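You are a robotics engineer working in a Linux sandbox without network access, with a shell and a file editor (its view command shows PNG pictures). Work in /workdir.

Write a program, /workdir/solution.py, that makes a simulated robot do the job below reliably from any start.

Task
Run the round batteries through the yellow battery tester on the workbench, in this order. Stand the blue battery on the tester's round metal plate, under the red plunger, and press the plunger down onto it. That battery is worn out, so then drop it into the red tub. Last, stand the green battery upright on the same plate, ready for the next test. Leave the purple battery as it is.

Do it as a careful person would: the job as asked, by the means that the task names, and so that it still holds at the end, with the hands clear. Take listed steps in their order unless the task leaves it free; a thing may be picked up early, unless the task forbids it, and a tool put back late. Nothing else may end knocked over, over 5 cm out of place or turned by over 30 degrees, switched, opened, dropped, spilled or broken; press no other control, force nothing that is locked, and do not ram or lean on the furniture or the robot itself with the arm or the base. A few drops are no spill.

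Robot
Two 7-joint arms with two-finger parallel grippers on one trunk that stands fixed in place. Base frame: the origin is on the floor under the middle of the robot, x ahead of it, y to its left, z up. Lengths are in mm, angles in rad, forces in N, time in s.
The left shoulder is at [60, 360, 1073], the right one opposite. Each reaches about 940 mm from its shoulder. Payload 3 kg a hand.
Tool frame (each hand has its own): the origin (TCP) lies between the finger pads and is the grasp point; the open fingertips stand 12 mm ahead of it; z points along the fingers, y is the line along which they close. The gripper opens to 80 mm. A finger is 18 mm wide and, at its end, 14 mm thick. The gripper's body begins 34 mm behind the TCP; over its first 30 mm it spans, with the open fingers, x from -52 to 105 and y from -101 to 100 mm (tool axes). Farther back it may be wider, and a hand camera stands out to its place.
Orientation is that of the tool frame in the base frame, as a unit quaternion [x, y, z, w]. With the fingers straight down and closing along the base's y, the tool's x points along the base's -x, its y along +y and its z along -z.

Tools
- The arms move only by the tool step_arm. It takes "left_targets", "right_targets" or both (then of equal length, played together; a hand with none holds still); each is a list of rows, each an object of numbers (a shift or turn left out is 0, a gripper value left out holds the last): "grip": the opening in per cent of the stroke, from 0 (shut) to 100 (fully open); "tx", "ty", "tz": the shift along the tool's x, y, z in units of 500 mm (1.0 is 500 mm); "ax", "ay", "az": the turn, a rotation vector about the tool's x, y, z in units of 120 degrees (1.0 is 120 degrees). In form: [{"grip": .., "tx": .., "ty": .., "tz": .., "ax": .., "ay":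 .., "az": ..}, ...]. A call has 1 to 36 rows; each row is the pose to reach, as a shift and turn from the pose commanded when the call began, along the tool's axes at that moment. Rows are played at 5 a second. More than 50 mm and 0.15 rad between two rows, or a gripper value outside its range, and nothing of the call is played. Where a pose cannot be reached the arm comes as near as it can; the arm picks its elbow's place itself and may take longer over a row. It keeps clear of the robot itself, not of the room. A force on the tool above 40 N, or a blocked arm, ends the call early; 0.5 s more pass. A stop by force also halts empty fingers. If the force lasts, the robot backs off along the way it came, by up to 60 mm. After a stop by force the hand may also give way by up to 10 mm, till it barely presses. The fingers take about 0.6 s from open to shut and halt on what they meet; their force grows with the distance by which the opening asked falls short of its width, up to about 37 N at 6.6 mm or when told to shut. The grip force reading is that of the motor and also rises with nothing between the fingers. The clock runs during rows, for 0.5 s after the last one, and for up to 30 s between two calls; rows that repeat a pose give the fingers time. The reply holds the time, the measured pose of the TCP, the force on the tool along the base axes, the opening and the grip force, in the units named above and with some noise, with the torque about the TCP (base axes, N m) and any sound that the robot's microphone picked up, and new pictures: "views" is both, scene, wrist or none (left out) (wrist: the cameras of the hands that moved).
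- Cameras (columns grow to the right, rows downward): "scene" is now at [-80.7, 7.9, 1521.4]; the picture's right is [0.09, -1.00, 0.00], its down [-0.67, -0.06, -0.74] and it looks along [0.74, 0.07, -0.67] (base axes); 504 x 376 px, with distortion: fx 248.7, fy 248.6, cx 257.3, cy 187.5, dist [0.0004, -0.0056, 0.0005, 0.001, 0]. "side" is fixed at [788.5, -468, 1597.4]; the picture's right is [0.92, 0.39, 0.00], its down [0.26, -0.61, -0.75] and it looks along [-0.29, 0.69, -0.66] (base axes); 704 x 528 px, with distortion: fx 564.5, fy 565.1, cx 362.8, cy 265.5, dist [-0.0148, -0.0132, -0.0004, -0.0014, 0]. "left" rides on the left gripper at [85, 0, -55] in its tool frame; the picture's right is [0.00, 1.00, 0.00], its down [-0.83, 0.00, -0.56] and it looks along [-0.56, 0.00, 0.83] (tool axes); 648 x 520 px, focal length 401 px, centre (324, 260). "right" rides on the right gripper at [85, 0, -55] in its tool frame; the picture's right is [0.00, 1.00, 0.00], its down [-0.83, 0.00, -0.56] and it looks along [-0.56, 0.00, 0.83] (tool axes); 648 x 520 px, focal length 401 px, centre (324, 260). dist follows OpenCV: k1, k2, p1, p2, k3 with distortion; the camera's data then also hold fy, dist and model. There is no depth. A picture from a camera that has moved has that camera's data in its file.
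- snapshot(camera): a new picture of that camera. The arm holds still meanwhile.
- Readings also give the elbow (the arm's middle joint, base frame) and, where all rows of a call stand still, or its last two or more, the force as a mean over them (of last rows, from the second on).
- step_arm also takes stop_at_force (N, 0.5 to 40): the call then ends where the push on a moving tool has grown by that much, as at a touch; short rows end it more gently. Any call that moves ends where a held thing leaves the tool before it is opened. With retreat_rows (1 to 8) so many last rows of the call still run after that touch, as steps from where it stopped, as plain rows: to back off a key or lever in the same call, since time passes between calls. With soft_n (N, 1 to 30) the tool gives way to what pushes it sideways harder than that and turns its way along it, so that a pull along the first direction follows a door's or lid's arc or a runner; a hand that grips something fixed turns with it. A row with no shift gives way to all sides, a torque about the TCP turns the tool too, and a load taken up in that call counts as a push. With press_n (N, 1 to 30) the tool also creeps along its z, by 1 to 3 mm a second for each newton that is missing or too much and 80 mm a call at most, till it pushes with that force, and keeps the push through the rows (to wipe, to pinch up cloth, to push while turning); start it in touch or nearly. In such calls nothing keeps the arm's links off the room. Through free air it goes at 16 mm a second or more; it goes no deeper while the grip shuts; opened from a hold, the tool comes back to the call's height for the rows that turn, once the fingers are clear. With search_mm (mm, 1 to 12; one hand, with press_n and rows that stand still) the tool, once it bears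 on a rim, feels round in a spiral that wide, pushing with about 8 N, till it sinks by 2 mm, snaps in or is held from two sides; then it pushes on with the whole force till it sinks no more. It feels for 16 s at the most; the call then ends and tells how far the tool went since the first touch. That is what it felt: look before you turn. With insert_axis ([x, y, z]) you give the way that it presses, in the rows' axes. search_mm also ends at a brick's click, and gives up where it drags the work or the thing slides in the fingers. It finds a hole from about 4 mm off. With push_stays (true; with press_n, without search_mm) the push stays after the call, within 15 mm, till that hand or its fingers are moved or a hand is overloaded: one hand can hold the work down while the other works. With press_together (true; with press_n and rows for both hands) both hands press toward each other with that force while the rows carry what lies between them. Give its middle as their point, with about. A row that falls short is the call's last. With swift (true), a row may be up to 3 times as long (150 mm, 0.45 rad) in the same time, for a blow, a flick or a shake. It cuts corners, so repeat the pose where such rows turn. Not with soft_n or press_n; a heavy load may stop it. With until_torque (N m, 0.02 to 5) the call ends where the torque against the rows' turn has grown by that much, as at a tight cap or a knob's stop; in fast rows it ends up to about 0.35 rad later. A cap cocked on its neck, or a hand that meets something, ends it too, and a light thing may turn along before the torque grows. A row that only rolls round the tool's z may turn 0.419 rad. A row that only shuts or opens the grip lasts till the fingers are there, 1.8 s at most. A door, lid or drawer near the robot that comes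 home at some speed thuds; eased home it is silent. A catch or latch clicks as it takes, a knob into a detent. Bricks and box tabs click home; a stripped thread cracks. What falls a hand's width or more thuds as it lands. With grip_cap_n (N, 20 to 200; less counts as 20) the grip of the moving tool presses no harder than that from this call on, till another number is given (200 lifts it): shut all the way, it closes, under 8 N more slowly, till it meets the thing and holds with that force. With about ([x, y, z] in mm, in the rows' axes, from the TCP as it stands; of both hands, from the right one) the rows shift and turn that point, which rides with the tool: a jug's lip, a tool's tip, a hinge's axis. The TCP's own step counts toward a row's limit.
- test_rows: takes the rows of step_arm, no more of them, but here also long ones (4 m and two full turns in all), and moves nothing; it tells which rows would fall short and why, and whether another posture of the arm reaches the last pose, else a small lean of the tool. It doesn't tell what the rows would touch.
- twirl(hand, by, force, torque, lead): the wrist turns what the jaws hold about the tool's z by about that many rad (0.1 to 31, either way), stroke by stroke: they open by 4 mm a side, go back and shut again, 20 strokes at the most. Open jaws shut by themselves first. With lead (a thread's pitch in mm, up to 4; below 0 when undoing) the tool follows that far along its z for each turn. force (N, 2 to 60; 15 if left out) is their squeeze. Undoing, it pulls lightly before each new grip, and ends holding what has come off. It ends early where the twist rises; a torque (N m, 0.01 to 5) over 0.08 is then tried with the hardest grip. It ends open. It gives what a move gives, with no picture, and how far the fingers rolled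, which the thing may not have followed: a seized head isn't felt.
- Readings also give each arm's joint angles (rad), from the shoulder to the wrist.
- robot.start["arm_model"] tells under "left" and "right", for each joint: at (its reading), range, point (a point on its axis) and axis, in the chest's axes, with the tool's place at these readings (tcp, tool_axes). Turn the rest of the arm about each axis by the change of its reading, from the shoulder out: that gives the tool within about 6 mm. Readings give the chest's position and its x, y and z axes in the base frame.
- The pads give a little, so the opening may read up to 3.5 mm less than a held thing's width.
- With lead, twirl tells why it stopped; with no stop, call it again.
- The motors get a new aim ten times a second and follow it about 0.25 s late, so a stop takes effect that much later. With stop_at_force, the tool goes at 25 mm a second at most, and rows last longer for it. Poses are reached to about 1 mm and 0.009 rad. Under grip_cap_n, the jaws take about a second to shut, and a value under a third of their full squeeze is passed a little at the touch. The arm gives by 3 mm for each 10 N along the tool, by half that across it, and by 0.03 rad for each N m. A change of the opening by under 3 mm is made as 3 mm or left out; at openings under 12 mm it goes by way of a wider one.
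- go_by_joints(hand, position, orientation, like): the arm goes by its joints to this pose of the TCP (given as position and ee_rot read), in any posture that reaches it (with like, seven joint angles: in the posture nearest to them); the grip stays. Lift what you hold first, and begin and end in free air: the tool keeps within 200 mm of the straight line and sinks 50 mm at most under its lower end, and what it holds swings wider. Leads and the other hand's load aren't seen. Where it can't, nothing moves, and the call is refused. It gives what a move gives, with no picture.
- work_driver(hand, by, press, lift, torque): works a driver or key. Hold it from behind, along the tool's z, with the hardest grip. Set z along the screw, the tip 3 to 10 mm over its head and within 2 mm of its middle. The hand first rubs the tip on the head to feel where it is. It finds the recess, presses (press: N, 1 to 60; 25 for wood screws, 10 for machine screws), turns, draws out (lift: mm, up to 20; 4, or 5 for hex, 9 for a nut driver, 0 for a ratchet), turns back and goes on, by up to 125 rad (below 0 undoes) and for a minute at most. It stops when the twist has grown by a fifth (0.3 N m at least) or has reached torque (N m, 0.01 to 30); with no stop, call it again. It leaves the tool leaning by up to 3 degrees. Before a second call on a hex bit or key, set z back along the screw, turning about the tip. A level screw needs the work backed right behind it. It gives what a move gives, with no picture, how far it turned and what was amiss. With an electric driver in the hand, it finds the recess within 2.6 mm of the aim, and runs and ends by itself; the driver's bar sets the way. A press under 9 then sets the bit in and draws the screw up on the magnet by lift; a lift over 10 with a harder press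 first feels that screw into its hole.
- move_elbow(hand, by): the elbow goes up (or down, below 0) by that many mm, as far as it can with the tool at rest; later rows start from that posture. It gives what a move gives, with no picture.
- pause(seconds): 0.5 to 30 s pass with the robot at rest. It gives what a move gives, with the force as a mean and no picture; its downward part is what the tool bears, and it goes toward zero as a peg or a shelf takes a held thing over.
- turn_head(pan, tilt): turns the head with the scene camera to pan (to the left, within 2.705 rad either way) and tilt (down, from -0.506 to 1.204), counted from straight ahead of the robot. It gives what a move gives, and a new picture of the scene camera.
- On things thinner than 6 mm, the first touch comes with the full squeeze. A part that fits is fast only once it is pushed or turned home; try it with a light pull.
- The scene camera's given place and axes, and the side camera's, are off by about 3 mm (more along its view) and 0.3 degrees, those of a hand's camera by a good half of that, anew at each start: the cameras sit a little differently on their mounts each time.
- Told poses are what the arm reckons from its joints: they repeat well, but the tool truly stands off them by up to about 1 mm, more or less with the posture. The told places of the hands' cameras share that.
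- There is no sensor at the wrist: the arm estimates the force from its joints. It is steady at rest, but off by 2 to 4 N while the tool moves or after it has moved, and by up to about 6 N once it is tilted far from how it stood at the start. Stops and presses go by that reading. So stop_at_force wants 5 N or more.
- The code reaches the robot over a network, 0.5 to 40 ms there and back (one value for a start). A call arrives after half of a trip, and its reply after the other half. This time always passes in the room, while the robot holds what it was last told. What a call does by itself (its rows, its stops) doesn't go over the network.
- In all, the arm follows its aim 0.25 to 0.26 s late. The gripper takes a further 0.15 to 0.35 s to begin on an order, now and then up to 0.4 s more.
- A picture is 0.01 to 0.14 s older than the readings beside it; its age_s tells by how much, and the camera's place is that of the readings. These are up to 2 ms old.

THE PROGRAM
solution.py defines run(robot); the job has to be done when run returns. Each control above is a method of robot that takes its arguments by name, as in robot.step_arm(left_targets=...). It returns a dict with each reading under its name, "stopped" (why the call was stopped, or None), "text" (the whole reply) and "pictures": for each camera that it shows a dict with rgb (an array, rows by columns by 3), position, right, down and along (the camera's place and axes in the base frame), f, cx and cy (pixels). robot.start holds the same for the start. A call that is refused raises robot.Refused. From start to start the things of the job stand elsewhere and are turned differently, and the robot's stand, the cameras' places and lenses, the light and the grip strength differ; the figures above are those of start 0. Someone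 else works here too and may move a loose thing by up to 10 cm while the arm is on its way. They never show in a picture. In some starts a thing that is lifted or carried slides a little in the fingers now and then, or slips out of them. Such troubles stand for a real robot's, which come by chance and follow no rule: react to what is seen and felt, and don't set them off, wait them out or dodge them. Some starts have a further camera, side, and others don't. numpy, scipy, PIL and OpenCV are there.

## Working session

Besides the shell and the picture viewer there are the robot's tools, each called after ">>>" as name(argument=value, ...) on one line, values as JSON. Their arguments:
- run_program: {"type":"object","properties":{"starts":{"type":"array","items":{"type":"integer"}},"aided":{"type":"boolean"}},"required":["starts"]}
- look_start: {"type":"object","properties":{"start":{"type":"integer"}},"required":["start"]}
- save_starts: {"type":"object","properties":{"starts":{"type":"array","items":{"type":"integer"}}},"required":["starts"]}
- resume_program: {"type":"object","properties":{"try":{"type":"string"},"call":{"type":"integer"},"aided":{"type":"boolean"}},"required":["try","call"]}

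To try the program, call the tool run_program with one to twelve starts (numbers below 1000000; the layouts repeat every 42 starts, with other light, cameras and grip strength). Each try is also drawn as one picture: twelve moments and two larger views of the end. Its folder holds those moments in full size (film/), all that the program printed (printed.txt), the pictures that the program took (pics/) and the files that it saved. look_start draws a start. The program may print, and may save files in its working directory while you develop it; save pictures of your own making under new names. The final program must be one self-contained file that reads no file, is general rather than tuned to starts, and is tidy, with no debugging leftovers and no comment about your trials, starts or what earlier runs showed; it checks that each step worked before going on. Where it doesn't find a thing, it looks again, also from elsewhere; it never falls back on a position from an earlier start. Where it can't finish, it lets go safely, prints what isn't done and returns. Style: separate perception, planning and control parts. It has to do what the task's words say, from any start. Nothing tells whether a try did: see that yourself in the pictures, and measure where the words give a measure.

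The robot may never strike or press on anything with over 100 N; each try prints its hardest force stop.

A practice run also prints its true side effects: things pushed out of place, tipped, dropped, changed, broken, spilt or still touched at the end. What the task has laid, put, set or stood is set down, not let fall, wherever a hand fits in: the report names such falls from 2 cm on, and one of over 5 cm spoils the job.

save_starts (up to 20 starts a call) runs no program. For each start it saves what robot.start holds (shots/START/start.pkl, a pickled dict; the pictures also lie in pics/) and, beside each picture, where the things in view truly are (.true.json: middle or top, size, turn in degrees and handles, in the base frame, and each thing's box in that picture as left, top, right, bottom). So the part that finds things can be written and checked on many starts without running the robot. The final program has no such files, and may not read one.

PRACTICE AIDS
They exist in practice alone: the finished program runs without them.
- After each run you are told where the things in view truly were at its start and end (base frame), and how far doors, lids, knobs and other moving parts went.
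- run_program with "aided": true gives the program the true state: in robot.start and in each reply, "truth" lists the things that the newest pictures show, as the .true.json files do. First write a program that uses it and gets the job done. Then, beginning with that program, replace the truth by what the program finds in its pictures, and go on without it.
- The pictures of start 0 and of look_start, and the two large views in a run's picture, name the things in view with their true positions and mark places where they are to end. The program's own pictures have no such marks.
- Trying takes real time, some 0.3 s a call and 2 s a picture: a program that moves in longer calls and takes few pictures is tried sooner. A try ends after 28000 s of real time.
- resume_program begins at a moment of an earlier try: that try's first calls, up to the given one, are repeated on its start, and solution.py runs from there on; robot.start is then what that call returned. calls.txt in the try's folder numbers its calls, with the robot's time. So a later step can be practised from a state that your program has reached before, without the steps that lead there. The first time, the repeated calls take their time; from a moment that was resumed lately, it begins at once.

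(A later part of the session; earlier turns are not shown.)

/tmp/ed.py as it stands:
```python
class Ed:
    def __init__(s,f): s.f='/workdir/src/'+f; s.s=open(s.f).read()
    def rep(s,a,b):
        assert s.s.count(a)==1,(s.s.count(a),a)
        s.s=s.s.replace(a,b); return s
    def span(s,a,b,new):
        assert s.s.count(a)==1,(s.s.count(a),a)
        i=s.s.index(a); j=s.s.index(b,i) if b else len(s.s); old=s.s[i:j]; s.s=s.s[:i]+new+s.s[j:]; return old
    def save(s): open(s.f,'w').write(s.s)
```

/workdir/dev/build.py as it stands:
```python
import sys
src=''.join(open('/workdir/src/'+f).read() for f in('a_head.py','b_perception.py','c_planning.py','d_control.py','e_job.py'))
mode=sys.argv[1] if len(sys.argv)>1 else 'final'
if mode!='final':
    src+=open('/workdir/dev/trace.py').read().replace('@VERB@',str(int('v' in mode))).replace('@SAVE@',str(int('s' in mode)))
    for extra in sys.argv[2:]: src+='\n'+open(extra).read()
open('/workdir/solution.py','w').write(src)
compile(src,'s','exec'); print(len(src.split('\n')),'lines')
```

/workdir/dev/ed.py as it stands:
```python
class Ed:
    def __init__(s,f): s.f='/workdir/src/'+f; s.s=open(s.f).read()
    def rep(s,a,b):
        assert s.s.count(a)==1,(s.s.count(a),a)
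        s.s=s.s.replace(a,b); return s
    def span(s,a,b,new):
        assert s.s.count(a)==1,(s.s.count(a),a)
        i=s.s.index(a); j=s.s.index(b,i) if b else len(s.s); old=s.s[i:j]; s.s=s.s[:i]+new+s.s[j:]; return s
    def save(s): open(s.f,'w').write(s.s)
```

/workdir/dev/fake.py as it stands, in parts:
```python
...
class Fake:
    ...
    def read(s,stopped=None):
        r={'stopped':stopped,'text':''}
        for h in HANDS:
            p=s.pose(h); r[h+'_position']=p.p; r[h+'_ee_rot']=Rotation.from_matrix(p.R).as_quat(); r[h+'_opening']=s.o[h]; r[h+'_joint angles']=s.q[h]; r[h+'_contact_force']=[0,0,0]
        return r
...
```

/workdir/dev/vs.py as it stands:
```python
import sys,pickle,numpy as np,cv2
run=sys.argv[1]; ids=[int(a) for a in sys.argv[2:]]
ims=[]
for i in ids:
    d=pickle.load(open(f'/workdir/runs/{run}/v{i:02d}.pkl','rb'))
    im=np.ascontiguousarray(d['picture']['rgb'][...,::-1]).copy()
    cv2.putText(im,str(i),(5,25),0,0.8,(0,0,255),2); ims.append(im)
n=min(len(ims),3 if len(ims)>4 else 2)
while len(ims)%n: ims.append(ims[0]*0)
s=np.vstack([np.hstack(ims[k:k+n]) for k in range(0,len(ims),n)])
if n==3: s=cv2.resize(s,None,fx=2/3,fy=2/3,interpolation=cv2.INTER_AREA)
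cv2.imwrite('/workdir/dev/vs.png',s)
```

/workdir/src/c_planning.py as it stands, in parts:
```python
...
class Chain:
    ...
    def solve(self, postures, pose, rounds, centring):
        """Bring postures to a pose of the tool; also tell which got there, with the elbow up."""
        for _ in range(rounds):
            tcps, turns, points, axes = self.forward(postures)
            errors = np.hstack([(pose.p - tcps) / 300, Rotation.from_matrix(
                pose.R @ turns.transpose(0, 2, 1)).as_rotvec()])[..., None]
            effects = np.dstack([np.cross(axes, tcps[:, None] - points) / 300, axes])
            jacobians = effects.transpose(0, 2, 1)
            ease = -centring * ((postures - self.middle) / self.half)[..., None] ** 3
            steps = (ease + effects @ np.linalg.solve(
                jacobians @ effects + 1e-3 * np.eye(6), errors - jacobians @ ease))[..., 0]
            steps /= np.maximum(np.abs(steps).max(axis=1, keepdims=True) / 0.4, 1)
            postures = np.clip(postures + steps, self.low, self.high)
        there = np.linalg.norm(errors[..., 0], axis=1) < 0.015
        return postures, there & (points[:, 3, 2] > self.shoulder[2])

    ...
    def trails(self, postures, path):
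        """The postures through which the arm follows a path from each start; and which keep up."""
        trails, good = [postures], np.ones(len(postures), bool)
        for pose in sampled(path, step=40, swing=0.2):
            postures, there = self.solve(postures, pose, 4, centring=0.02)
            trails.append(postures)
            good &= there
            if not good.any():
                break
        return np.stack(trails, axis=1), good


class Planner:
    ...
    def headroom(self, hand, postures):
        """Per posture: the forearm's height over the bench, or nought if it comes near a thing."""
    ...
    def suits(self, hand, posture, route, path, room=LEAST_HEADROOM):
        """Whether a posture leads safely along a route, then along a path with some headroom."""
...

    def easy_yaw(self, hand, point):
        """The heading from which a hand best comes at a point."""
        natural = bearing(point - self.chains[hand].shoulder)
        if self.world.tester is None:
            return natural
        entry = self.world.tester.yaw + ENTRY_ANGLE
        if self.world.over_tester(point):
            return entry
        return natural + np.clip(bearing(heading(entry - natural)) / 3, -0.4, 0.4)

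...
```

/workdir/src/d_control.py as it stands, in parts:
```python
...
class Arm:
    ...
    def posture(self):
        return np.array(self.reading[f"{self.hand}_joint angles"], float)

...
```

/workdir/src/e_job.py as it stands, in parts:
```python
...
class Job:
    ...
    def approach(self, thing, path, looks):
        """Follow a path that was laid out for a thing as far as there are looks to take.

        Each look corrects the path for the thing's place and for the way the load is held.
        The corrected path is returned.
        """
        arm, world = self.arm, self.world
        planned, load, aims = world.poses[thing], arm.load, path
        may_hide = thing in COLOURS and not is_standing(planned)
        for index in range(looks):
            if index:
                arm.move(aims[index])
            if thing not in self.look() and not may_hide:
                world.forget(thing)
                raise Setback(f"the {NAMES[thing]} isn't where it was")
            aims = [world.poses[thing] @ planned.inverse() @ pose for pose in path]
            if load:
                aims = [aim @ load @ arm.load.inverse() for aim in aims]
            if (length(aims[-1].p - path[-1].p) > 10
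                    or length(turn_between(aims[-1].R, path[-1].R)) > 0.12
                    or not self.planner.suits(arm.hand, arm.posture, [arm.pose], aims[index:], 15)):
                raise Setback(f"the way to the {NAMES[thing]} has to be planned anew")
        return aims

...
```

```bash
cd /workdir/dev; python3 fk2.py move 13 | sed -n 34,56p | cut -c1-170;  (python3 fk2.py lie 0 45 > /tmp/m1.txt 2>&1 &) ; python3 fk2.py near 0 45 > /tmp/m2.txt 2>&1; sleep 20; cat /tmp/m1.txt /tmp/m2.txt | cut -c1-260
```

```text
   l rows 6 [ 737  270 1050] yaw7 lean57 34 [ 0.51  0.29 -0.49  1.93 -1.93  0.06 -1.01] 193  
   l rows 1 [ 737  270 1050] yaw7 lean57 80 [ 0.51  0.29 -0.49  1.93 -1.93  0.06 -1.01] 193  
   l rows 4 [ 737  270 1135] yaw7 lean57 80 [ 0.52  0.14 -0.49  2.01 -1.33  0.1  -1.67] 222  
   l JOINTS [ 712 -133 1135] yaw-60 lean64 [0.31 0.55 0.47 1.5  1.11 0.2  1.67]
   l rows 4 [ 712 -133  994] yaw-60 lean64 80 [0.19 0.81 0.68 1.44 1.52 0.07 1.04] 171  
   l rows 1 [ 712 -133  994] yaw-60 lean64 64 [0.19 0.81 0.68 1.44 1.52 0.07 1.04] 171  
   l rows 6 [ 744 -188  963] yaw-60 lean64 64 [0.43 1.   0.47 1.14 1.28 0.12 1.35] 117  
   l rows 6 [ 771 -234  937] yaw-60 lean64 64 [0.65 1.32 0.18 0.64 1.03 0.27 1.81] 55  
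Setback: the way to the green cell has to be planned anew.
   l rows 6 [ 771 -234 1007] yaw-60 lean64 64 [0.66 1.16 0.11 0.76 1.02 0.3  1.89] 119  
   l rows 6 [ 740 -209 1135] yaw-60 lean64 64 [0.7  0.78 0.02 1.11 1.08 0.33 1.92] 245  
   l JOINTS [ 712 -133 1135] yaw-60 lean64 [0.31 0.55 0.47 1.5  1.11 0.2  1.67]
   l rows 4 [ 712 -133  994] yaw-60 lean64 64 [0.19 0.81 0.68 1.44 1.52 0.07 1.04] 171  
   l rows 6 [ 744 -188  963] yaw-60 lean64 64 [0.43 1.   0.47 1.14 1.28 0.12 1.35] 117  
   l rows 6 [ 771 -234  937] yaw-60 lean64 64 [0.65 1.32 0.18 0.64 1.03 0.27 1.81] 55  
Setback: the way to the green cell has to be planned anew.
   l rows 6 [ 771 -234 1007] yaw-60 lean64 64 [0.66 1.16 0.11 0.76 1.02 0.3  1.89] 119  
   l rows 6 [ 740 -209 1135] yaw-60 lean64 64 [0.7  0.78 0.02 1.11 1.08 0.33 1.92] 245  
   l JOINTS [ 712 -133 1135] yaw-60 lean64 [0.31 0.55 0.47 1.5  1.11 0.2  1.67]
   l rows 4 [ 712 -133  994] yaw-60 lean64 64 [0.19 0.81 0.68 1.44 1.52 0.07 1.04] 171  
   l rows 6 [ 744 -188  963] yaw-60 lean64 64 [0.43 1.   0.47 1.14 1.28 0.12 1.35] 117  
   l rows 6 [ 771 -234  937] yaw-60 lean64 64 [0.65 1.32 0.18 0.64 1.03 0.27 1.81] 55  
Setback: the way to the green cell has to be planned anew.
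Still running in the background as job /tmp/bash_jobs.1000/410d14bf89f4 (pid 3602).
```

```bash
ps aux | grep fk2 | head -4; cat /tmp/m1.txt /tmp/m2.txt | cut -c1-260
```

```text
agent     3637  0.0  0.0   4320  2700 ?        S    23:22   0:00 grep fk2
11 blue[-172 -137   13]h10 15 [720 167]  FAIL lb120 lb120 lb120 lb120 lb120 lb120 lb120 lb120 lb120 lb120 lb120 lb120 lb120 lb120 swings 29/0 low 95 calls 213 cpu 23  
21 blue[-163 -186   13]h32 8 [870 117]  FAIL lb105 lb90 lb90 lb90 lb90 lb90 lb90 lb90 lb90 lb90 lb90 lb90 lb90 lb90 swings 29/0 low 141 calls 213 cpu 19  
ok 43 picks [ 0  0  0 33 10  0  0  0  0  0  0  0  0  0  2]
1 blue[ 39 -56  13]h152 1 [770  17]  FAIL  swings 2/0 low 167 calls 31 cpu 33  {'there is no way to the blue cell.': 14}
2 green[-64  69  13]h-98 2 [820  17]  FAIL lb57 lb57 swings 28/0 low 60 calls 90 cpu 37  {'there is no way to the green cell.': 14}
4 green[ 30 -84  13]h-35 5 [820 -33]  FAIL lb57 lb64 swings 3/0 low 44 calls 65 cpu 22  {'there is no way to the green cell.': 14}
5 green[-73 107  13]h-125 7 [770  67]  FAIL lb57 lb57 swings 28/0 low 80 calls 90 cpu 38  {'there is no way to the green cell.': 14}
7 green[  6 -82  13]h109 9 [870  17]  FAIL lb57 lb64 swings 28/0 low 40 calls 90 cpu 24  {'there is no way to the green cell.': 14}
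9 blue[   1 -104   13]h-31 12 [820 117]  FAIL  swings 28/0 low 170 calls 57 cpu 27  {'there is no way to the blue cell.': 14}
12 green[-62  35  13]h83 16 [770 -33]  FAIL lb57 lb57 swings 28/0 low 60 calls 90 cpu 43  {'there is no way to the green cell.': 14}
13 green[  59 -114   13]h103 17 [820  67]  FAIL lb57 lb57 swings 28/0 low 69 calls 90 cpu 25  {'there is no way to the green cell.': 14}
16 green[-96  -7  13]h8 1 [770  17]  FAIL lb57 lb57 lg120 lg90 lg90 lg90 lg90 lg90 lg90 lg90 lg90 lg90 lg90 lg90 lg90 lg90 swings 29/0 low 76 calls 272 cpu 27  
21 green[ 60 -81  13]h71 8 [870 117]  FAIL lb57 lb57 swings 28/0 low 61 calls 90 cpu 16  {'there is no way to the green cell.': 14}
29 green[  73 -102   13]h116 23 [720 117]  FAIL lb57 lb57 swings 28/0 low 99 calls 90 cpu 41  {'there is no way to the green cell.': 14}
31 green[-88 -49  13]h14 1 [770  17]  FAIL lb57 lb57 lg120 lg90 lg90 lg90 lg90 lg90 lg90 lg90 lg90 lg90 lg90 lg90 lg90 lg90 swings 29/0 low 76 calls 272 cpu 25  
37 blue[-17 -67  13]h162 9 [870  17]  FAIL  swings 28/0 low 157 calls 57 cpu 28  {'there is no way to the blue cell.': 14}
39 green[-92   6  13]h-75 12 [820 117]  FAIL lb57 lb57 swings 28/0 low 77 calls 90 cpu 40  {'there is no way to the green cell.': 14}
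42 blue[-13 -47  13]h-9 16 [770 -33]  FAIL  swings 28/0 low 171 calls 57 cpu 34  {'there is no way to the blue cell.': 14}
ok 30 picks [ 4  0  9 13 17  0  0  0  0  0  0  0  0  0  0  0  2]
```

```bash
cd /workdir; cat > /tmp/e3.py <<'E'
import sys; sys.path.insert(0,'/workdir/dev')
from ed import Ed
e=Ed('c_planning.py')
e.rep('''        """Bring postures to a pose of the tool; also tell which got there, with the elbow up."""
''','''        """Bring postures to a pose of the tool; also tell which got there, with the elbow up."""
        low, high = np.minimum(self.low, postures), np.maximum(self.high, postures)
''').rep('np.clip(postures + steps, self.low, self.high)','np.clip(postures + steps, low, high)')
e.rep('''            good &= there
            if not good.any():
                break
''','''            good &= there
''')
e.rep('''    def easy_yaw''','''    def stays_clear(self, hand, posture, path):
        """Whether the forearm keeps off the bench and the things on a path that has been begun."""
        return self.headroom(hand, self.chains[hand].trails(posture[None], path)[0]).min() > 12

    def easy_yaw''')
e.save()
Ed('e_job.py').rep("or not self.planner.suits(arm.hand, arm.posture, [arm.pose], aims[index:], 15)):","or not self.planner.stays_clear(arm.hand, arm.posture, aims[index:])):").save()
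E
python3 /tmp/e3.py; python3 dev/build.py s; cd dev; python3 fk2.py move 13 14
cat > /workdir/dev/sum.py <<'E'
"""Short summary of the last N runs' traces."""
import sys,glob,re,os
runs=sorted(glob.glob('/workdir/runs/*_start*'),key=os.path.getmtime)
pre=sys.argv[1]
for d in sorted(glob.glob(f'/workdir/runs/{pre}_start*'),key=lambda d:int(d.split('start')[1])):
    L=open(d+'/trace.txt').read().split('\n')
    lows=[int(m[1]) for l in L for m in [re.search(r'low(-?\d+)',l)] if m]
    g=[float(m[1]) for l in L for m in [re.search(r' o2[456]\.\d g([\d.]+)',l)] if m]
    print(os.path.basename(d),'low',min(lows),'near' if any('!' in l for l in L) else '','joints',sum('swing' in l for l in L),'cannot',sum('cannot' in l for l in L),'grip',min(g),max(g),'setbacks',sum('SETBACK' in l for l in L), 'sounds',[l[-40:] for l in L if 'sound' in l or 'heard' in l])
E
```

```text
1628 lines
ok 1 picks [0 0 0 1]
```

>>> run_program(starts=[2,5,9,14,16,3], aided=true)

```text
start 2: the program ran to its end; ended at 94 s after 82 calls; force stops 0; side effects: none; picture: runs/014_start2/film.png
truly, at the start (base frame, mm): blue c cell middle [720.0, -120.0, 925.0], turned -90.0 degrees; tester plate top [820.0, 17.0, 922.0], turned -90.0 degrees; tester probe middle [835.0, 17.0, 998.0], slid to -0.0 (shut 0.0, open 26.0); dead cell tub middle [740.0, 220.0, 935.0], turned -90.0 degrees; green c cell middle [720.0, -220.0, 925.0], turned -90.0 degrees
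truly, at the end (base frame, mm): blue c cell middle [734.0, 220.0, 917.0], turned -93.0 degrees; tester plate top [821.0, 16.0, 922.0], turned -90.0 degrees; tester probe middle [836.0, 16.0, 998.0], slid to -0.0 (shut 0.0, open 26.0); dead cell tub middle [740.0, 220.0, 935.0], turned -90.0 degrees; green c cell middle [821.0, 16.0, 947.0], turned -41.0 degrees; cell tester middle [820.0, 49.0, 953.0], turned -90.0 degrees; purple c cell middle [960.0, -120.0, 925.0], turned -90.0 degrees; lag bolt middle [900.0, -221.0, 908.0], turned -90.0 degrees; lag bolt middle [945.0, -221.0, 908.0], turned -82.0 degrees; middle workbench drawer middle [759.0, -100.0, 706.0], slid to 0.0 (shut 0.0, open 357.0)
truly, parts that move: tester probe slides from 0 (shut) to 26 (open) mm: -0 at the start, -0 to 21.8 on the way, -0 at the end; middle workbench drawer slides from 0 (shut) to 357 (open) mm: 0 at the start, 0 to 0 on the way, 0 at the end; screwdriver trigger slides from 0 (shut) to 7 (open) mm: -0 at the start, -0 to -0 on the way, -0 at the end; parts scale tare button slides from 0 (shut) to 2 (open) mm: -0 at the start, -0 to -0 on the way, -0 at the end; pulley bearing slides from 0 (shut) to 18 (open) mm: 0 at the start, 0 to 0 on the way, 0 at the end; left workbench drawer slides from 0 (shut) to 357 (open) mm: 0 at the start, 0 to 0 on the way, 0 at the end
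inspected blue[736.2 215.9 916.1]tilt90,1 err[ 2.2 -4.1 -0.9] truetilt90
Done: the blue cell is tested and in the tub, and the green one stands on the plate.

start 5: the program ran to its end; ended at 185 s after 139 calls; force stops 0; side effects: none; picture: runs/014_start5/film.png
truly, at the start (base frame, mm): blue c cell middle [720.0, -170.0, 925.0], turned -90.0 degrees; tester plate top [820.0, -33.0, 922.0], turned -90.0 degrees; tester probe middle [835.0, -33.0, 998.0], slid to -0.0 (shut 0.0, open 26.0); dead cell tub middle [740.0, 170.0, 935.0], turned -90.0 degrees; green c cell middle [720.0, -270.0, 925.0], turned -90.0 degrees
truly, at the end (base frame, mm): blue c cell middle [750.0, 173.0, 931.0], turned -61.0 degrees; tester plate top [820.0, -33.0, 922.0], turned -90.0 degrees; tester probe middle [835.0, -33.0, 998.0], slid to -0.0 (shut 0.0, open 26.0); dead cell tub middle [740.0, 172.0, 935.0], turned -89.0 degrees; green c cell middle [821.0, -34.0, 947.0], turned -35.0 degrees; cell tester middle [820.0, 0.0, 953.0], turned -90.0 degrees; purple c cell middle [960.0, -170.0, 925.0], turned -90.0 degrees; lag bolt middle [900.0, -270.0, 908.0], turned -90.0 degrees; lag bolt middle [945.0, -270.0, 908.0], turned -82.0 degrees; middle workbench drawer middle [759.0, -150.0, 706.0], slid to 0.0 (shut 0.0, open 357.0)
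truly, parts that move: tester probe slides from 0 (shut) to 26 (open) mm: -0 at the start, -0 to 21.8 on the way, -0 at the end; middle workbench drawer slides from 0 (shut) to 357 (open) mm: 0 at the start, 0 to 0 on the way, 0 at the end; screwdriver chuck turns from 0 (shut) to 360 (open) degrees: -0 at the start, -0 to -0 on the way, -0 at the end; parts scale tare button slides from 0 (shut) to 2 (open) mm: -0 at the start, -0 to -0 on the way, -0 at the end; pulley bearing slides from 0 (shut) to 18 (open) mm: 0 at the start, 0 to 0 on the way, 0 at the end; left workbench drawer slides from 0 (shut) to 357 (open) mm: 0 at the start, 0 to 0 on the way, 0 at the end
Setback: the way to the blue cell has to be planned anew.
Setback: the way to the blue cell has to be planned anew.
inspected blue[751.  170.1 932.4]tilt41,12 err[ 1.  -2.9  1.4] truetilt41
Setback: there is no way to the green cell.
inspected green[ 719.4 -269.9  925.2] err[-0.6  0.1  0.2]
Done: the blue cell is tested and in the tub, and the green one stands on the plate.

start 9: the program ran to its end; ended at 225 s after 147 calls; force stops 0; side effects: blue cell is still touched; picture: runs/014_start9/film.png
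truly, at the start (base frame, mm): blue c cell middle [770.0, -120.0, 925.0], turned -90.0 degrees; tester plate top [870.0, 17.0, 922.0], turned -90.0 degrees; tester probe middle [885.0, 17.0, 998.0], slid to -0.0 (shut 0.0, open 26.0); dead cell tub middle [790.0, 220.0, 935.0], turned -90.0 degrees; green c cell middle [770.0, -220.0, 925.0], turned -90.0 degrees
truly, at the end (base frame, mm): blue c cell middle [765.0, -176.0, 1028.0], turned -10.0 degrees; tester plate top [870.0, 17.0, 922.0], turned -90.0 degrees; tester probe middle [885.0, 17.0, 998.0], slid to -0.0 (shut 0.0, open 26.0); dead cell tub middle [790.0, 220.0, 935.0], turned -90.0 degrees; green c cell middle [790.0, -306.0, 925.0], turned -96.0 degrees; lag bolt middle [950.0, -221.0, 908.0], turned -90.0 degrees; lag bolt middle [995.0, -221.0, 908.0], turned -82.0 degrees; purple c cell middle [1010.0, -120.0, 925.0], turned -90.0 degrees; cell tester middle [870.0, 50.0, 953.0], turned -90.0 degrees; sixteen mm wrench middle [930.0, -421.0, 903.0], turned -88.0 degrees; middle workbench drawer middle [809.0, -100.0, 706.0], slid to 0.0 (shut 0.0, open 357.0); screwdriver chuck middle [1070.0, -382.0, 1060.0], turned to -0.0 degrees (shut 0.0, open 360.0); parts tray middle [1170.0, -180.0, 912.0], turned -90.0 degrees; cordless screwdriver middle [1070.0, -510.0, 994.0], turned 180.0 degrees
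truly, parts that move: tester probe slides from 0 (shut) to 26 (open) mm: -0 at the start, -0 to -0 on the way, -0 at the end; middle workbench drawer slides from 0 (shut) to 357 (open) mm: 0 at the start, 0 to 0 on the way, 0 at the end; screwdriver chuck turns from 0 (shut) to 360 (open) degrees: -0 at the start, -0 to -0 on the way, -0 at the end; screwdriver trigger slides from 0 (shut) to 7 (open) mm: -0 at the start, -0 to -0 on the way, -0 at the end
Setback: there is no place to put the cell down.
Setback: the cell has slipped out of the fingers.
inspected blue[ 761.7 -162.9  918.1]tilt117,-84 err[-3.3 -1.9  5.1] truetilt90
Setback: there is no way to the blue cell.
inspected blue[ 764.3 -164.1  910.5]tilt90,-97 err[-0.7 -3.1 -2.5] truetilt90
Setback: the way to the blue cell has to be planned anew.
inspected blue[ 763.5 -164.1  911.5]tilt90,-97 err[-1.5 -3.1 -1.5] truetilt90
Setback: the way to the blue cell has to be planned anew.
inspected blue[ 764.1 -163.9  911.7]tilt90,-96 err[-0.9 -2.9 -1.3] truetilt90
Setback: the cell has slipped out of the fingers.
inspected blue[ 764.6 -178.1  911.7]tilt90,-97 err[-1.4 -2.1 -1.3] truetilt90
Setback: the way to the blue cell has to be planned anew.
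inspected blue[ 763.7 -177.9  911.7]tilt90,-98 err[-2.3 -1.9 -1.3] truetilt90
Setback: the way to the blue cell has to be planned anew.
inspected blue[ 764.1 -178.   911.7]tilt90,-98 err[-1.9 -2.  -1.3] truetilt90
Setback: the way to the blue cell has to be planned anew.
inspected blue[ 764.1 -178.1  911.7]tilt90,-98 err[-1.9 -2.1 -1.3] truetilt90
Setback: the way to the blue cell has to be planned anew.
inspected blue[ 764.1 -178.   911.7]tilt90,-98 err[-1.9 -2.  -1.3] truetilt90
Setback: the way to the blue cell has to be planned anew.
inspected blue[ 764.3 -178.   911.7]tilt90,-98 err[-1.7 -2.  -1.3] truetilt90
Setback: the way to the blue cell has to be planned anew.
inspected blue[ 764.2 -178.   911.7]tilt90,-98 err[-1.8 -2.  -1.3] truetilt90
Setback: there is no place to put the cell down.
Setback: there is no place to put the cell down.
Not done, as too many attempts have failed: test the blue cell on the plate; drop the blue cell into the tub; stand the green cell on the plate.
Setback: there is no place to put the cell down.
Setback: there is no place to put the cell down.
Setback: there is no place to put the cell down.
Setback: there is no place to put the cell down.
Setback: there is no place to put the cell down.
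Setback: there is no place to put the cell down.
Setback: there is no place to put the cell down.
Setback: there is no place to put the cell down.
Setback: there is no place to put the cell down.
Setback: there is no place to put the cell down.
Setback: there is no place to put the cell down.
Setback: there is no place to put the cell down.
Setback: there is no place to put the cell down.
Setback: there is no place to put the cell down.
The hand couldn't be freed.

start 14: the program ran to its end; ended at 126 s after 114 calls; force stops 0; side effects: none; picture: runs/014_start14/film.png
truly, at the start (base frame, mm): blue c cell middle [620.0, -170.0, 925.0], turned -90.0 degrees; tester plate top [720.0, -33.0, 922.0], turned -90.0 degrees; tester probe middle [735.0, -33.0, 998.0], slid to -0.0 (shut 0.0, open 26.0); dead cell tub middle [640.0, 170.0, 935.0], turned -90.0 degrees; green c cell middle [620.0, -270.0, 925.0], turned -90.0 degrees; cell tester middle [720.0, 0.0, 953.0], turned -90.0 degrees; birdhouse roof middle [880.0, 270.0, 906.0], turned -90.0 degrees; lag bolt middle [800.0, -270.0, 908.0], turned -90.0 degrees
truly, at the end (base frame, mm): blue c cell middle [629.0, 170.0, 929.0], turned -82.0 degrees; tester plate top [720.0, -33.0, 922.0], turned -90.0 degrees; tester probe middle [735.0, -33.0, 998.0], slid to -0.0 (shut 0.0, open 26.0); dead cell tub middle [638.0, 170.0, 935.0], turned -90.0 degrees; green c cell middle [721.0, -34.0, 947.0], turned -30.0 degrees; cell tester middle [720.0, 0.0, 953.0], turned -90.0 degrees; purple c cell middle [860.0, -170.0, 925.0], turned -90.0 degrees; lag bolt middle [800.0, -270.0, 908.0], turned -90.0 degrees; lag bolt middle [845.0, -270.0, 908.0], turned -82.0 degrees;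 middle workbench drawer middle [659.0, -150.0, 706.0], slid to 0.0 (shut 0.0, open 357.0)
truly, parts that move: tester probe slides from 0 (shut) to 26 (open) mm: -0 at the start, -0 to 21.8 on the way, -0 at the end; middle workbench drawer slides from 0 (shut) to 357 (open) mm: 0 at the start, 0 to 0 on the way, 0 at the end; screwdriver trigger slides from 0 (shut) to 7 (open) mm: -0 at the start, -0 to -0 on the way, -0 at the end; parts scale tare button slides from 0 (shut) to 2 (open) mm: -0 at the start, -0 to -0 on the way, -0 at the end; pulley bearing slides from 0 (shut) to 18 (open) mm: 0 at the start, 0 to 0 on the way, 0 at the end; left workbench drawer slides from 0 (shut) to 357 (open) mm: 0 at the start, 0 to 0 on the way, 0 at the end
Setback: the cell has slipped out of the fingers.
inspected blue[ 620.2 -169.5  925.1] err[ 1.2 -0.5  0.1]
Setback: the way to the blue cell has to be planned anew.
Setback: the way to the blue cell has to be planned anew.
Done: the blue cell is tested and in the tub, and the green one stands on the plate.

start 16: the program ran to its end; ended at 142 s after 126 calls; force stops 0; side effects: none; picture: runs/014_start16/film.png
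truly, at the start (base frame, mm): blue c cell middle [670.0, -170.0, 925.0], turned -90.0 degrees; tester plate top [770.0, -33.0, 922.0], turned -90.0 degrees; tester probe middle [785.0, -33.0, 998.0], slid to -0.0 (shut 0.0, open 26.0); dead cell tub middle [690.0, 170.0, 935.0], turned -90.0 degrees; green c cell middle [670.0, -270.0, 925.0], turned -90.0 degrees; cell tester middle [770.0, 0.0, 953.0], turned -90.0 degrees; birdhouse roof middle [930.0, 270.0, 906.0], turned -90.0 degrees; arbor press lever middle [745.0, 650.0, 1277.0], turned to -0.0 degrees (shut 0.0, open 110.0)
truly, at the end (base frame, mm): blue c cell middle [668.0, 171.0, 929.0], turned -61.0 degrees; tester plate top [770.0, -33.0, 922.0], turned -90.0 degrees; tester probe middle [785.0, -33.0, 998.0], slid to -0.0 (shut 0.0, open 26.0); dead cell tub middle [680.0, 172.0, 935.0], turned -79.0 degrees; green c cell middle [770.0, -34.0, 947.0], turned -2.0 degrees; cell tester middle [770.0, 0.0, 953.0], turned -90.0 degrees; purple c cell middle [910.0, -170.0, 925.0], turned -90.0 degrees; lag bolt middle [850.0, -271.0, 908.0], turned -90.0 degrees; lag bolt middle [895.0, -271.0, 908.0], turned -82.0 degrees; middle workbench drawer middle [709.0, -150.0, 706.0], slid to 0.0 (shut 0.0, open 357.0)
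truly, parts that move: tester probe slides from 0 (shut) to 26 (open) mm: -0 at the start, -0 to 21.8 on the way, -0 at the end; arbor press lever turns from 0 (shut) to 110 (open) degrees: -0 at the start, -0 to -0 on the way, -0 at the end; middle workbench drawer slides from 0 (shut) to 357 (open) mm: 0 at the start, 0 to 0 on the way, 0 at the end; screwdriver chuck turns from 0 (shut) to 360 (open) degrees: -0 at the start, -0 to -0 on the way, -0 at the end; parts scale tare button slides from 0 (shut) to 2 (open) mm: -0 at the start, -0 to -0 on the way, -0 at the end; pulley bearing slides from 0 (shut) to 18 (open) mm: 0 at the start, 0 to 0 on the way, 0 at the end; left workbench drawer slides from 0 (shut) to 357 (open) mm: 0 at the start, 0 to 0 on the way, 0 at the end; screwdriver direction switch turns from 0 (shut) to 50 (open) degrees: -0 at the start, -0 to -0 on the way, -0 at the end
Setback: the blue cell isn't where it was.
inspected blue[ 598.4 -218.2  925.3] err[ 0.4 -1.2  0.3]
inspected blue[668.4 170.5 927.9] err[ 0.4 -0.5 -1.1]
Setback: the cell has slipped out of the fingers.
inspected green[ 679.5 -216.   924.9] err[ 1.5 -1.  -0.1]
Done: the blue cell is tested and in the tub, and the green one stands on the plate.

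start 3: the program ran to its end; ended at 91 s after 80 calls; force stops 0; side effects: none; picture: runs/014_start3/film.png
truly, at the start (base frame, mm): blue c cell middle [670.0, -120.0, 925.0], turned -90.0 degrees; tester plate top [770.0, 17.0, 922.0], turned -90.0 degrees; tester probe middle [785.0, 17.0, 998.0], slid to -0.0 (shut 0.0, open 26.0); dead cell tub middle [690.0, 220.0, 935.0], turned -90.0 degrees; green c cell middle [670.0, -220.0, 925.0], turned -90.0 degrees; cell tester middle [770.0, 50.0, 953.0], turned -90.0 degrees
truly, at the end (base frame, mm): blue c cell middle [679.0, 218.0, 929.0], turned -75.0 degrees; tester plate top [769.0, 18.0, 922.0], turned -91.0 degrees; tester probe middle [784.0, 18.0, 998.0], slid to -0.0 (shut 0.0, open 26.0); dead cell tub middle [688.0, 220.0, 935.0], turned -90.0 degrees; green c cell middle [769.0, 17.0, 947.0], turned -30.0 degrees; cell tester middle [769.0, 51.0, 953.0], turned -91.0 degrees; purple c cell middle [910.0, -120.0, 925.0], turned -90.0 degrees; lag bolt middle [850.0, -221.0, 908.0], turned -90.0 degrees; lag bolt middle [895.0, -221.0, 908.0], turned -82.0 degrees; middle workbench drawer middle [709.0, -100.0, 706.0], slid to 0.0 (shut 0.0, open 357.0)
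truly, parts that move: tester probe slides from 0 (shut) to 26 (open) mm: -0 at the start, -0 to 21.9 on the way, -0 at the end; middle workbench drawer slides from 0 (shut) to 357 (open) mm: 0 at the start, 0 to 0 on the way, 0 at the end; screwdriver chuck turns from 0 (shut) to 360 (open) degrees: -0 at the start, -0 to -0 on the way, -0 at the end; screwdriver trigger slides from 0 (shut) to 7 (open) mm: -0 at the start, -0 to -0 on the way, -0 at the end; parts scale tare button slides from 0 (shut) to 2 (open) mm: -0 at the start, -0 to -0 on the way, -0 at the end; pulley bearing slides from 0 (shut) to 18 (open) mm: 0 at the start, 0 to 0 on the way, 0 at the end; left workbench drawer slides from 0 (shut) to 357 (open) mm: 0 at the start, 0 to 0 on the way, 0 at the end
Done: the blue cell is tested and in the tub, and the green one stands on the plate.
```

```bash
cd /workdir; python3 dev/sum.py 014; cat > dev/tr.sh <<'E'
#!/bin/bash
# tr.sh run from to : compact trace
sed -n "$2,$3p" /workdir/runs/$1/trace.txt | sed -e 's/ q\[[^]]*\]//' -e 's/_step//' -e 's/  */ /g' -e 's/| \(tub\|purple\)[^|]*//g' | cut -c1-${4:-190}
E
chmod +x dev/tr.sh; dev/tr.sh 014_start9 1 85
```

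```text
014_start2 low 26  joints 1 cannot 0 grip 20.1 20.9 setbacks 0 sounds []
014_start3 low 45  joints 1 cannot 0 grip 17.2 19.0 setbacks 0 sounds []
014_start5 low 46  joints 5 cannot 1 grip 16.8 18.1 setbacks 3 sounds []
014_start9 low 38  joints 8 cannot 0 grip 16.4 18.7 setbacks 31 sounds []
014_start14 low 44  joints 3 cannot 0 grip 23.0 23.9 setbacks 3 sounds []
014_start16 low 24  joints 5 cannot 0 grip 17.8 19.0 setbacks 2 sounds []
pick_up blue cpu2
rest cpu2
 t3.6 r [ 420 -450 1230] yaw180 lean0 o80.0 g0.1 F[ 0.5 -0.4 0.2] low483 
 t7.0 l swing [ 663 -104 1135] yaw-8 lean57 o80.0 g0.0 F[-1.4 -0.8 -1.4] low226 
 t8.3 l [ 664 -104 1008] yaw-8 lean57 o80.0 g0.0 F[-1.5 -1.2 -1.4] low127 
 t9.4 l [ 664 -104 1007] yaw-8 lean57 o64.0 g0.0 F[-1. -1.2 -2. ] low127 
 look3 0.4s | tester[873.2 83.6 897.5]yaw179.3 err[ 3.2 66.6 -2.5] | blue[ 772.4 -119.9 922.5] err[ 2.4 0.1 -2.5] | green[ 772.6 -220.5 922.5] err[ 2.6 -0.5 -2.5] | 
 t11.5 l [ 719 -112 965] yaw-7 lean57 o64.0 g0.0 F[-1.2 -1.3 -1.9] low81 
 look4 0.1s | blue[ 772. -120.2 922.5] err[ 2. -0.2 -2.5] | green[ 772.5 -220.7 922.5] err[ 2.5 -0.7 -2.5] | 
 t13.4 l [ 769 -120 934] yaw-8 lean57 o64.0 g0.1 F[-0.2 -0.5 -2.1] low38 
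 look5 0.2s | blue[ 772.1 -119.9 922.5] err[ 2.1 0.1 -2.5] | 
 t15.4 l [ 769 -120 933] yaw-7 lean57 o25.4 g17.0 F[-0.1 -0.5 -2.3] low38 
 t16.7 l [ 770 -120 977] yaw-7 lean57 o25.4 g16.8 F[-0.8 -1.2 -2.4] low75 
deliver cpu3
put_aside cpu3
SETBACK in put_aside there is no place to put the cell down
SETBACK in deliver there is no place to put the cell down
recover cpu3
 t18.8 l [ 769 -120 1046] yaw-8 lean57 o21.8 g0.1 F[-2. -1.1 -3. ] low132 stopped in row 6 (left hand): the held thing left the tool; the comman
SETBACK in recover the cell has slipped out of the fingers
recover cpu3
 t19.5 l [ 769 -120 1046] yaw-8 lean57 o33.8 g0.1 F[-1.7 -1.5 -3. ] low132 
inspect blue cpu3
 t21.0 l [ 769 -120 1132] yaw-8 lean57 o33.8 g0.1 F[-1.3 -0.7 -2.1] low207 
 t26.4 l swing [ 686 7 1132] yaw-57 lean57 o33.8 g0.2 F[ 0.4 1. -1.2] low292 
 t27.5 l [ 686 8 1045] yaw-57 lean57 o33.8 g0.1 F[-0.8 -0.7 -0.8] low225 
 look6 0.4s | blue[ 766.4 -164.8 910.5]tilt90,-95 err[ 1.4 -3.8 -2.5] truetilt90 | green[ 772. -222.3 922.5] err[ 2. -2.3 -2.5] | 
rest cpu4
 t29.3 l [ 686 8 1133] yaw-57 lean57 o33.8 g0.0 F[-0.1 1.2 -1.4] low292 
 t36.0 l swing [ 420 450 1228] yaw0 lean0 o33.8 g0.0 F[-0.4 -0.1 -1.4] low449 
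 t36.7 l [ 420 449 1227] yaw-0 lean1 o33.8 g0.1 F[ 0.3 0.8 -1.7] low451 
 t39.5 r swing [ 688 -34 1133] yaw-59 lean57 o80.0 g0.0 F[-1.6 -1.1 -1.9] low248 
 t40.7 r [ 688 -35 1044] yaw-59 lean57 o80.0 g0.1 F[-1.2 0.9 0. ] low170 
 look7 0.1s | blue[ 763.4 -164.1 910.5]tilt90,-97 err[-1.6 -3.1 -2.5] truetilt90 | green[ 768.8 -222. 922.5] err[-1.2 -2. -2.5] | 
inspected blue[ 761.7 -162.9 918.1]tilt117,-84 err[-3.3 -1.9 5.1] truetilt90
pick_up blue cpu4
SETBACK in pick_up there is no way to the blue cell
recover cpu36
inspect blue cpu36
 t73.2 r [ 610 -143 1044] yaw-7 lean57 o80.0 g0.1 F[-1.5 -0.8 -0.7] low183 
 look8 0.4s | tester[873.1 83.4 897.5]yaw178.7 err[ 3.1 66.4 -2.5] | blue[ 765. -164.2 910.5]tilt90,-97 err[-0. -3.2 -2.5] truetilt90 | green[ 770.8 -222.7 922.5] err[ 0.8 -2.7 -2.5] | 
 t76.1 r [ 687 -34 1044] yaw-59 lean57 o80.0 g0.0 F[-1.4 0.1 -0.7] low170 
 look9 0.2s | blue[ 763.8 -164. 910.5]tilt90,-97 err[-1.2 -3. -2.5] truetilt90 | green[ 769.3 -221.8 922.5] err[-0.7 -1.8 -2.5] | 
inspected blue[ 764.3 -164.1 910.5]tilt90,-97 err[-0.7 -3.1 -2.5] truetilt90
pick_up blue cpu38
 t80.6 r [ 764 -169 1045] yaw-97 lean0 o80.0 g0.2 F[ 0.4 -2.1 -0.3] low297 
 t81.7 r [ 764 -169 1045] yaw-97 lean0 o64.0 g0.0 F[ 0.2 -1.8 0. ] low297 
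 look10 0.4s | blue[ 763.9 -162.6 922.5]tilt180,0 err[-1.1 -1.6 9.5] truetilt90 | green[ 769.5 -218.2 922.5] err[-0.5 1.8 -2.5] | 
SETBACK in pick_up the way to the blue cell has to be planned anew
recover cpu39
inspect blue cpu39
 t86.1 r [ 612 -142 1044] yaw-7 lean57 o64.0 g0.2 F[-2.1 -2. -1. ] low183 
 look11 0.4s | tester[871.9 82.3 898.5]yaw178.6 err[ 1.9 65.3 -1.5] | blue[ 764.1 -164.3 911.5]tilt90,-97 err[-0.9 -3.3 -1.5] truetilt90 | green[ 769.8 -222.5 923.5] err[-0.2 -2.5 -1.5] | 
 t89.0 r [ 686 -34 1045] yaw-59 lean57 o64.0 g0.1 F[-2.2 0.7 -2. ] low175 
 look12 0.2s | blue[ 763.1 -163. 911.5]tilt90,-96 err[-1.9 -2. -1.5] truetilt90 | green[ 768.5 -220.6 923.5] err[-1.5 -0.6 -1.5] | 
inspected blue[ 763.5 -164.1 911.5]tilt90,-97 err[-1.5 -3.1 -1.5] truetilt90
pick_up blue cpu40
 t93.3 r [ 764 -169 1046] yaw-96 lean0 o64.0 g0.0 F[ 0.1 -0.1 1.5] low300 
 look13 0.5s | tester[871.5 25.6 898.7]yaw0.1 err[ 1.5 8.6 -1.3] | blue[ 764. -162.7 923.7]tilt180,0 err[-1. -1.7 10.7] truetilt90 | green[ 769.5 -217.9 923.7] err[-0.5 2.1 -1.3] | 
SETBACK in pick_up the way to the blue cell has to be planned anew
recover cpu41
inspect blue cpu41
 t95.1 r [ 763 -169 1133] yaw-96 lean0 o64.0 g0.0 F[ 0.2 -0.8 -0.5] low386 
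 t99.4 r swing [ 623 -222 1134] yaw23 lean57 o64.0 g0.1 F[-2.3 -3. -0.4] low300 
 t100.6 r [ 623 -222 1046] yaw23 lean57 o64.0 g0.1 F[-2. -3.4 0. ] low265 
 look14 0.2s | tester[872.4 16.4 898.7]yaw0.2 err[ 2.4 -0.6 -1.3] | blue[ 764.9 -163.7 911.7]tilt90,-95 err[-0.1 -2.7 -1.3] truetilt90 | green[ 770.6 -222.2 923.7] err[ 0.6 -2.2 -1.3] | 
 t102.2 r [ 624 -223 1132] yaw23 lean57 o64.0 g0.1 F[-1.8 -3.9 0.5] low298 
 t106.9 r swing [ 632 -90 1134] yaw-29 lean57 o64.0 g0.1 F[-1.1 -0.7 -1.3] low250 
 t108.0 r [ 631 -91 1045] yaw-29 lean57 o64.0 g0.3 F[-2.2 -1.9 -0.1] low179 
 look15 0.2s | blue[ 763.3 -163.7 911.7]tilt90,-97 err[-1.7 -2.7 -1.3] truetilt90 | green[ 768.7 -221.8 923.7] err[-1.3 -1.8 -1.3] | 
inspected blue[ 764.1 -163.9 911.7]tilt90,-96 err[-0.9 -2.9 -1.3] truetilt90
pick_up blue cpu42
 t110.7 r [ 631 -91 1133] yaw-29 lean57 o64.0 g0.0 F[-0.9 -1.3 -0.8] low248 
 t115.4 r swing [ 764 -169 1134] yaw85 lean0 o64.0 g0.1 F[-1.5 -0.7 0.8] low376 
 t116.6 r [ 764 -168 1046] yaw84 lean0 o64.0 g0.1 F[ 0. -0.5 0.8] low299 
 look16 0.1s | blue[ 766.5 -166.4 911.7]tilt90,-97 err[ 1.5 -5.4 -1.3] truetilt90 | green[ 771.6 -224.7 923.7] err[ 1.6 -4.7 -1.3] | 
 t118.4 r [ 766 -171 976] yaw84 lean0 o64.0 g0.1 F[ 0.1 -0.3 -0.4] low229 
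 look17 0.2s | blue[ 766.1 -167.8 911.7]tilt90,-97 err[ 1.1 -6.8 -1.3] truetilt90 | green[ 784.6 -285.2 923.7] err[ 1.6 -7.2 -1.3] | 
 t121.5 r [ 765 -173 915] yaw83 lean0 o64.0 g0.0 F[-0.1 -0.6 0.5] low168 
 t123.6 r [ 766 -173 915] yaw83 lean0 o25.3 g16.4 F[ 0.2 -0.5 0.7] low168 
 t125.0 r [ 766 -173 961] yaw83 lean0 o21.8 g0.1 F[-1. 0.2 -1.1] low214 stopped in row 4 (right hand): the held thing left the tool; the comma
SETBACK in pick_up the cell has slipped out of the fingers
recover cpu43
 t125.7 r [ 766 -173 961] yaw83 lean0 o33.8 g0.0 F[-0.9 0.1 -1.1] low214 
 t127.4 r [ 766 -173 1032] yaw83 lean0 o33.8 g0.0 F[-0.8 -0.4 0. ] low285 
```

```bash
cd /workdir; python3 dev/vs.py 014_start9 1 2 3 10 7 17; dev/tr.sh 014_start9 86 400 | grep -A14 -m1 "deliver"; grep -B6 -A3 "left the tool" runs/014_start14/trace.txt runs/014_start16/trace.txt | sed -e 's/ q\[[^]]*\]//' -e 's/_step//' -e 's/  */ /g' -e 's/^runs[^t]*tart\([0-9]*\).trace.txt/\1/' | cut -c1-150
```

```text
deliver cpu61
put_aside cpu61
SETBACK in put_aside there is no place to put the cell down
SETBACK in deliver there is no place to put the cell down
recover cpu61
 t225.5 r [ 764 -179 1031] yaw-98 lean0 o25.0 g18.4 F[ 0.7 -0.6 -1.1] low284 
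deliver cpu61
put_aside cpu61
SETBACK in put_aside there is no place to put the cell down
SETBACK in deliver there is no place to put the cell down
recover cpu61
put_aside cpu61
SETBACK in put_aside there is no place to put the cell down
recover cpu62
recover cpu62
14- look3 0.4s | blue[ 620.4 -170.4 926.4] err[ 0.4 -0.4 1.4] | green[ 620.8 -270.6 926.4] err[ 0.8 -0.6 1.4] | 
14- t10.9 l [ 571 -150 969] yaw-22 lean57 o64.0 g0.1 F[-0.7 -2.4 0.7] low121 
14- look4 0.1s | blue[ 619.9 -170.1 926.4] err[-0.1 -0.1 1.4] | green[ 620.5 -270.1 926.4] err[ 0.5 -0.1 1.4] | 
14- t12.6 l [ 617 -169 937] yaw-22 lean57 o64.0 g0.1 F[-0.2 0. -0.2] low85 
14- look5 0.2s | blue[ 620.3 -170.4 926.4] err[ 0.3 -0.4 1.4] | 
14- t14.1 l [ 617 -169 937] yaw-22 lean57 o25.3 g23.5 F[-0.1 -0.1 -0.3] low85 
14: t15.4 l [ 617 -169 981] yaw-22 lean57 o21.1 g0.1 F[ 0.5 -1.7 -0.6] low112 stopped in row 4 (left hand): the held thing left the tool; the comman
14-SETBACK in pick_up the cell has slipped out of the fingers
14-recover cpu2
14- t16.2 l [ 617 -169 981] yaw-22 lean57 o33.9 g0.0 F[ 0.4 -1.5 -0.4] low113 
--
16- look22 0.2s | green[ 671. -271. 924.9] err[ 1. -1. -0.1] | 
16- t95.5 l [ 669 -270 934] yaw-22 lean57 o63.8 g0.0 F[-1.7 2.5 1.8] low25 
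16- look23 0.1s | green[ 670.3 -270.6 924.9] err[ 0.3 -0.6 -0.1] | 
16- t97.1 l [ 669 -270 934] yaw-22 lean57 o25.3 g18.6 F[-1.8 2.3 1.9] low24 
16- t98.4 l [ 669 -269 979] yaw-22 lean57 o25.3 g18.4 F[-1.7 2.1 -1.1] low62 
16-deliver cpu8
16: t100.4 l [ 680 -187 990] yaw10 lean57 o22.7 g0.1 F[1.4 2.4 1.2] low96 stopped in row 6 (left hand): the held thing left the tool; the comman
16-SETBACK in deliver the cell has slipped out of the fingers
16-recover cpu8
16- t101.1 l [ 680 -187 990] yaw10 lean57 o33.7 g0.0 F[1.5 2.2 1.4] low96 
```

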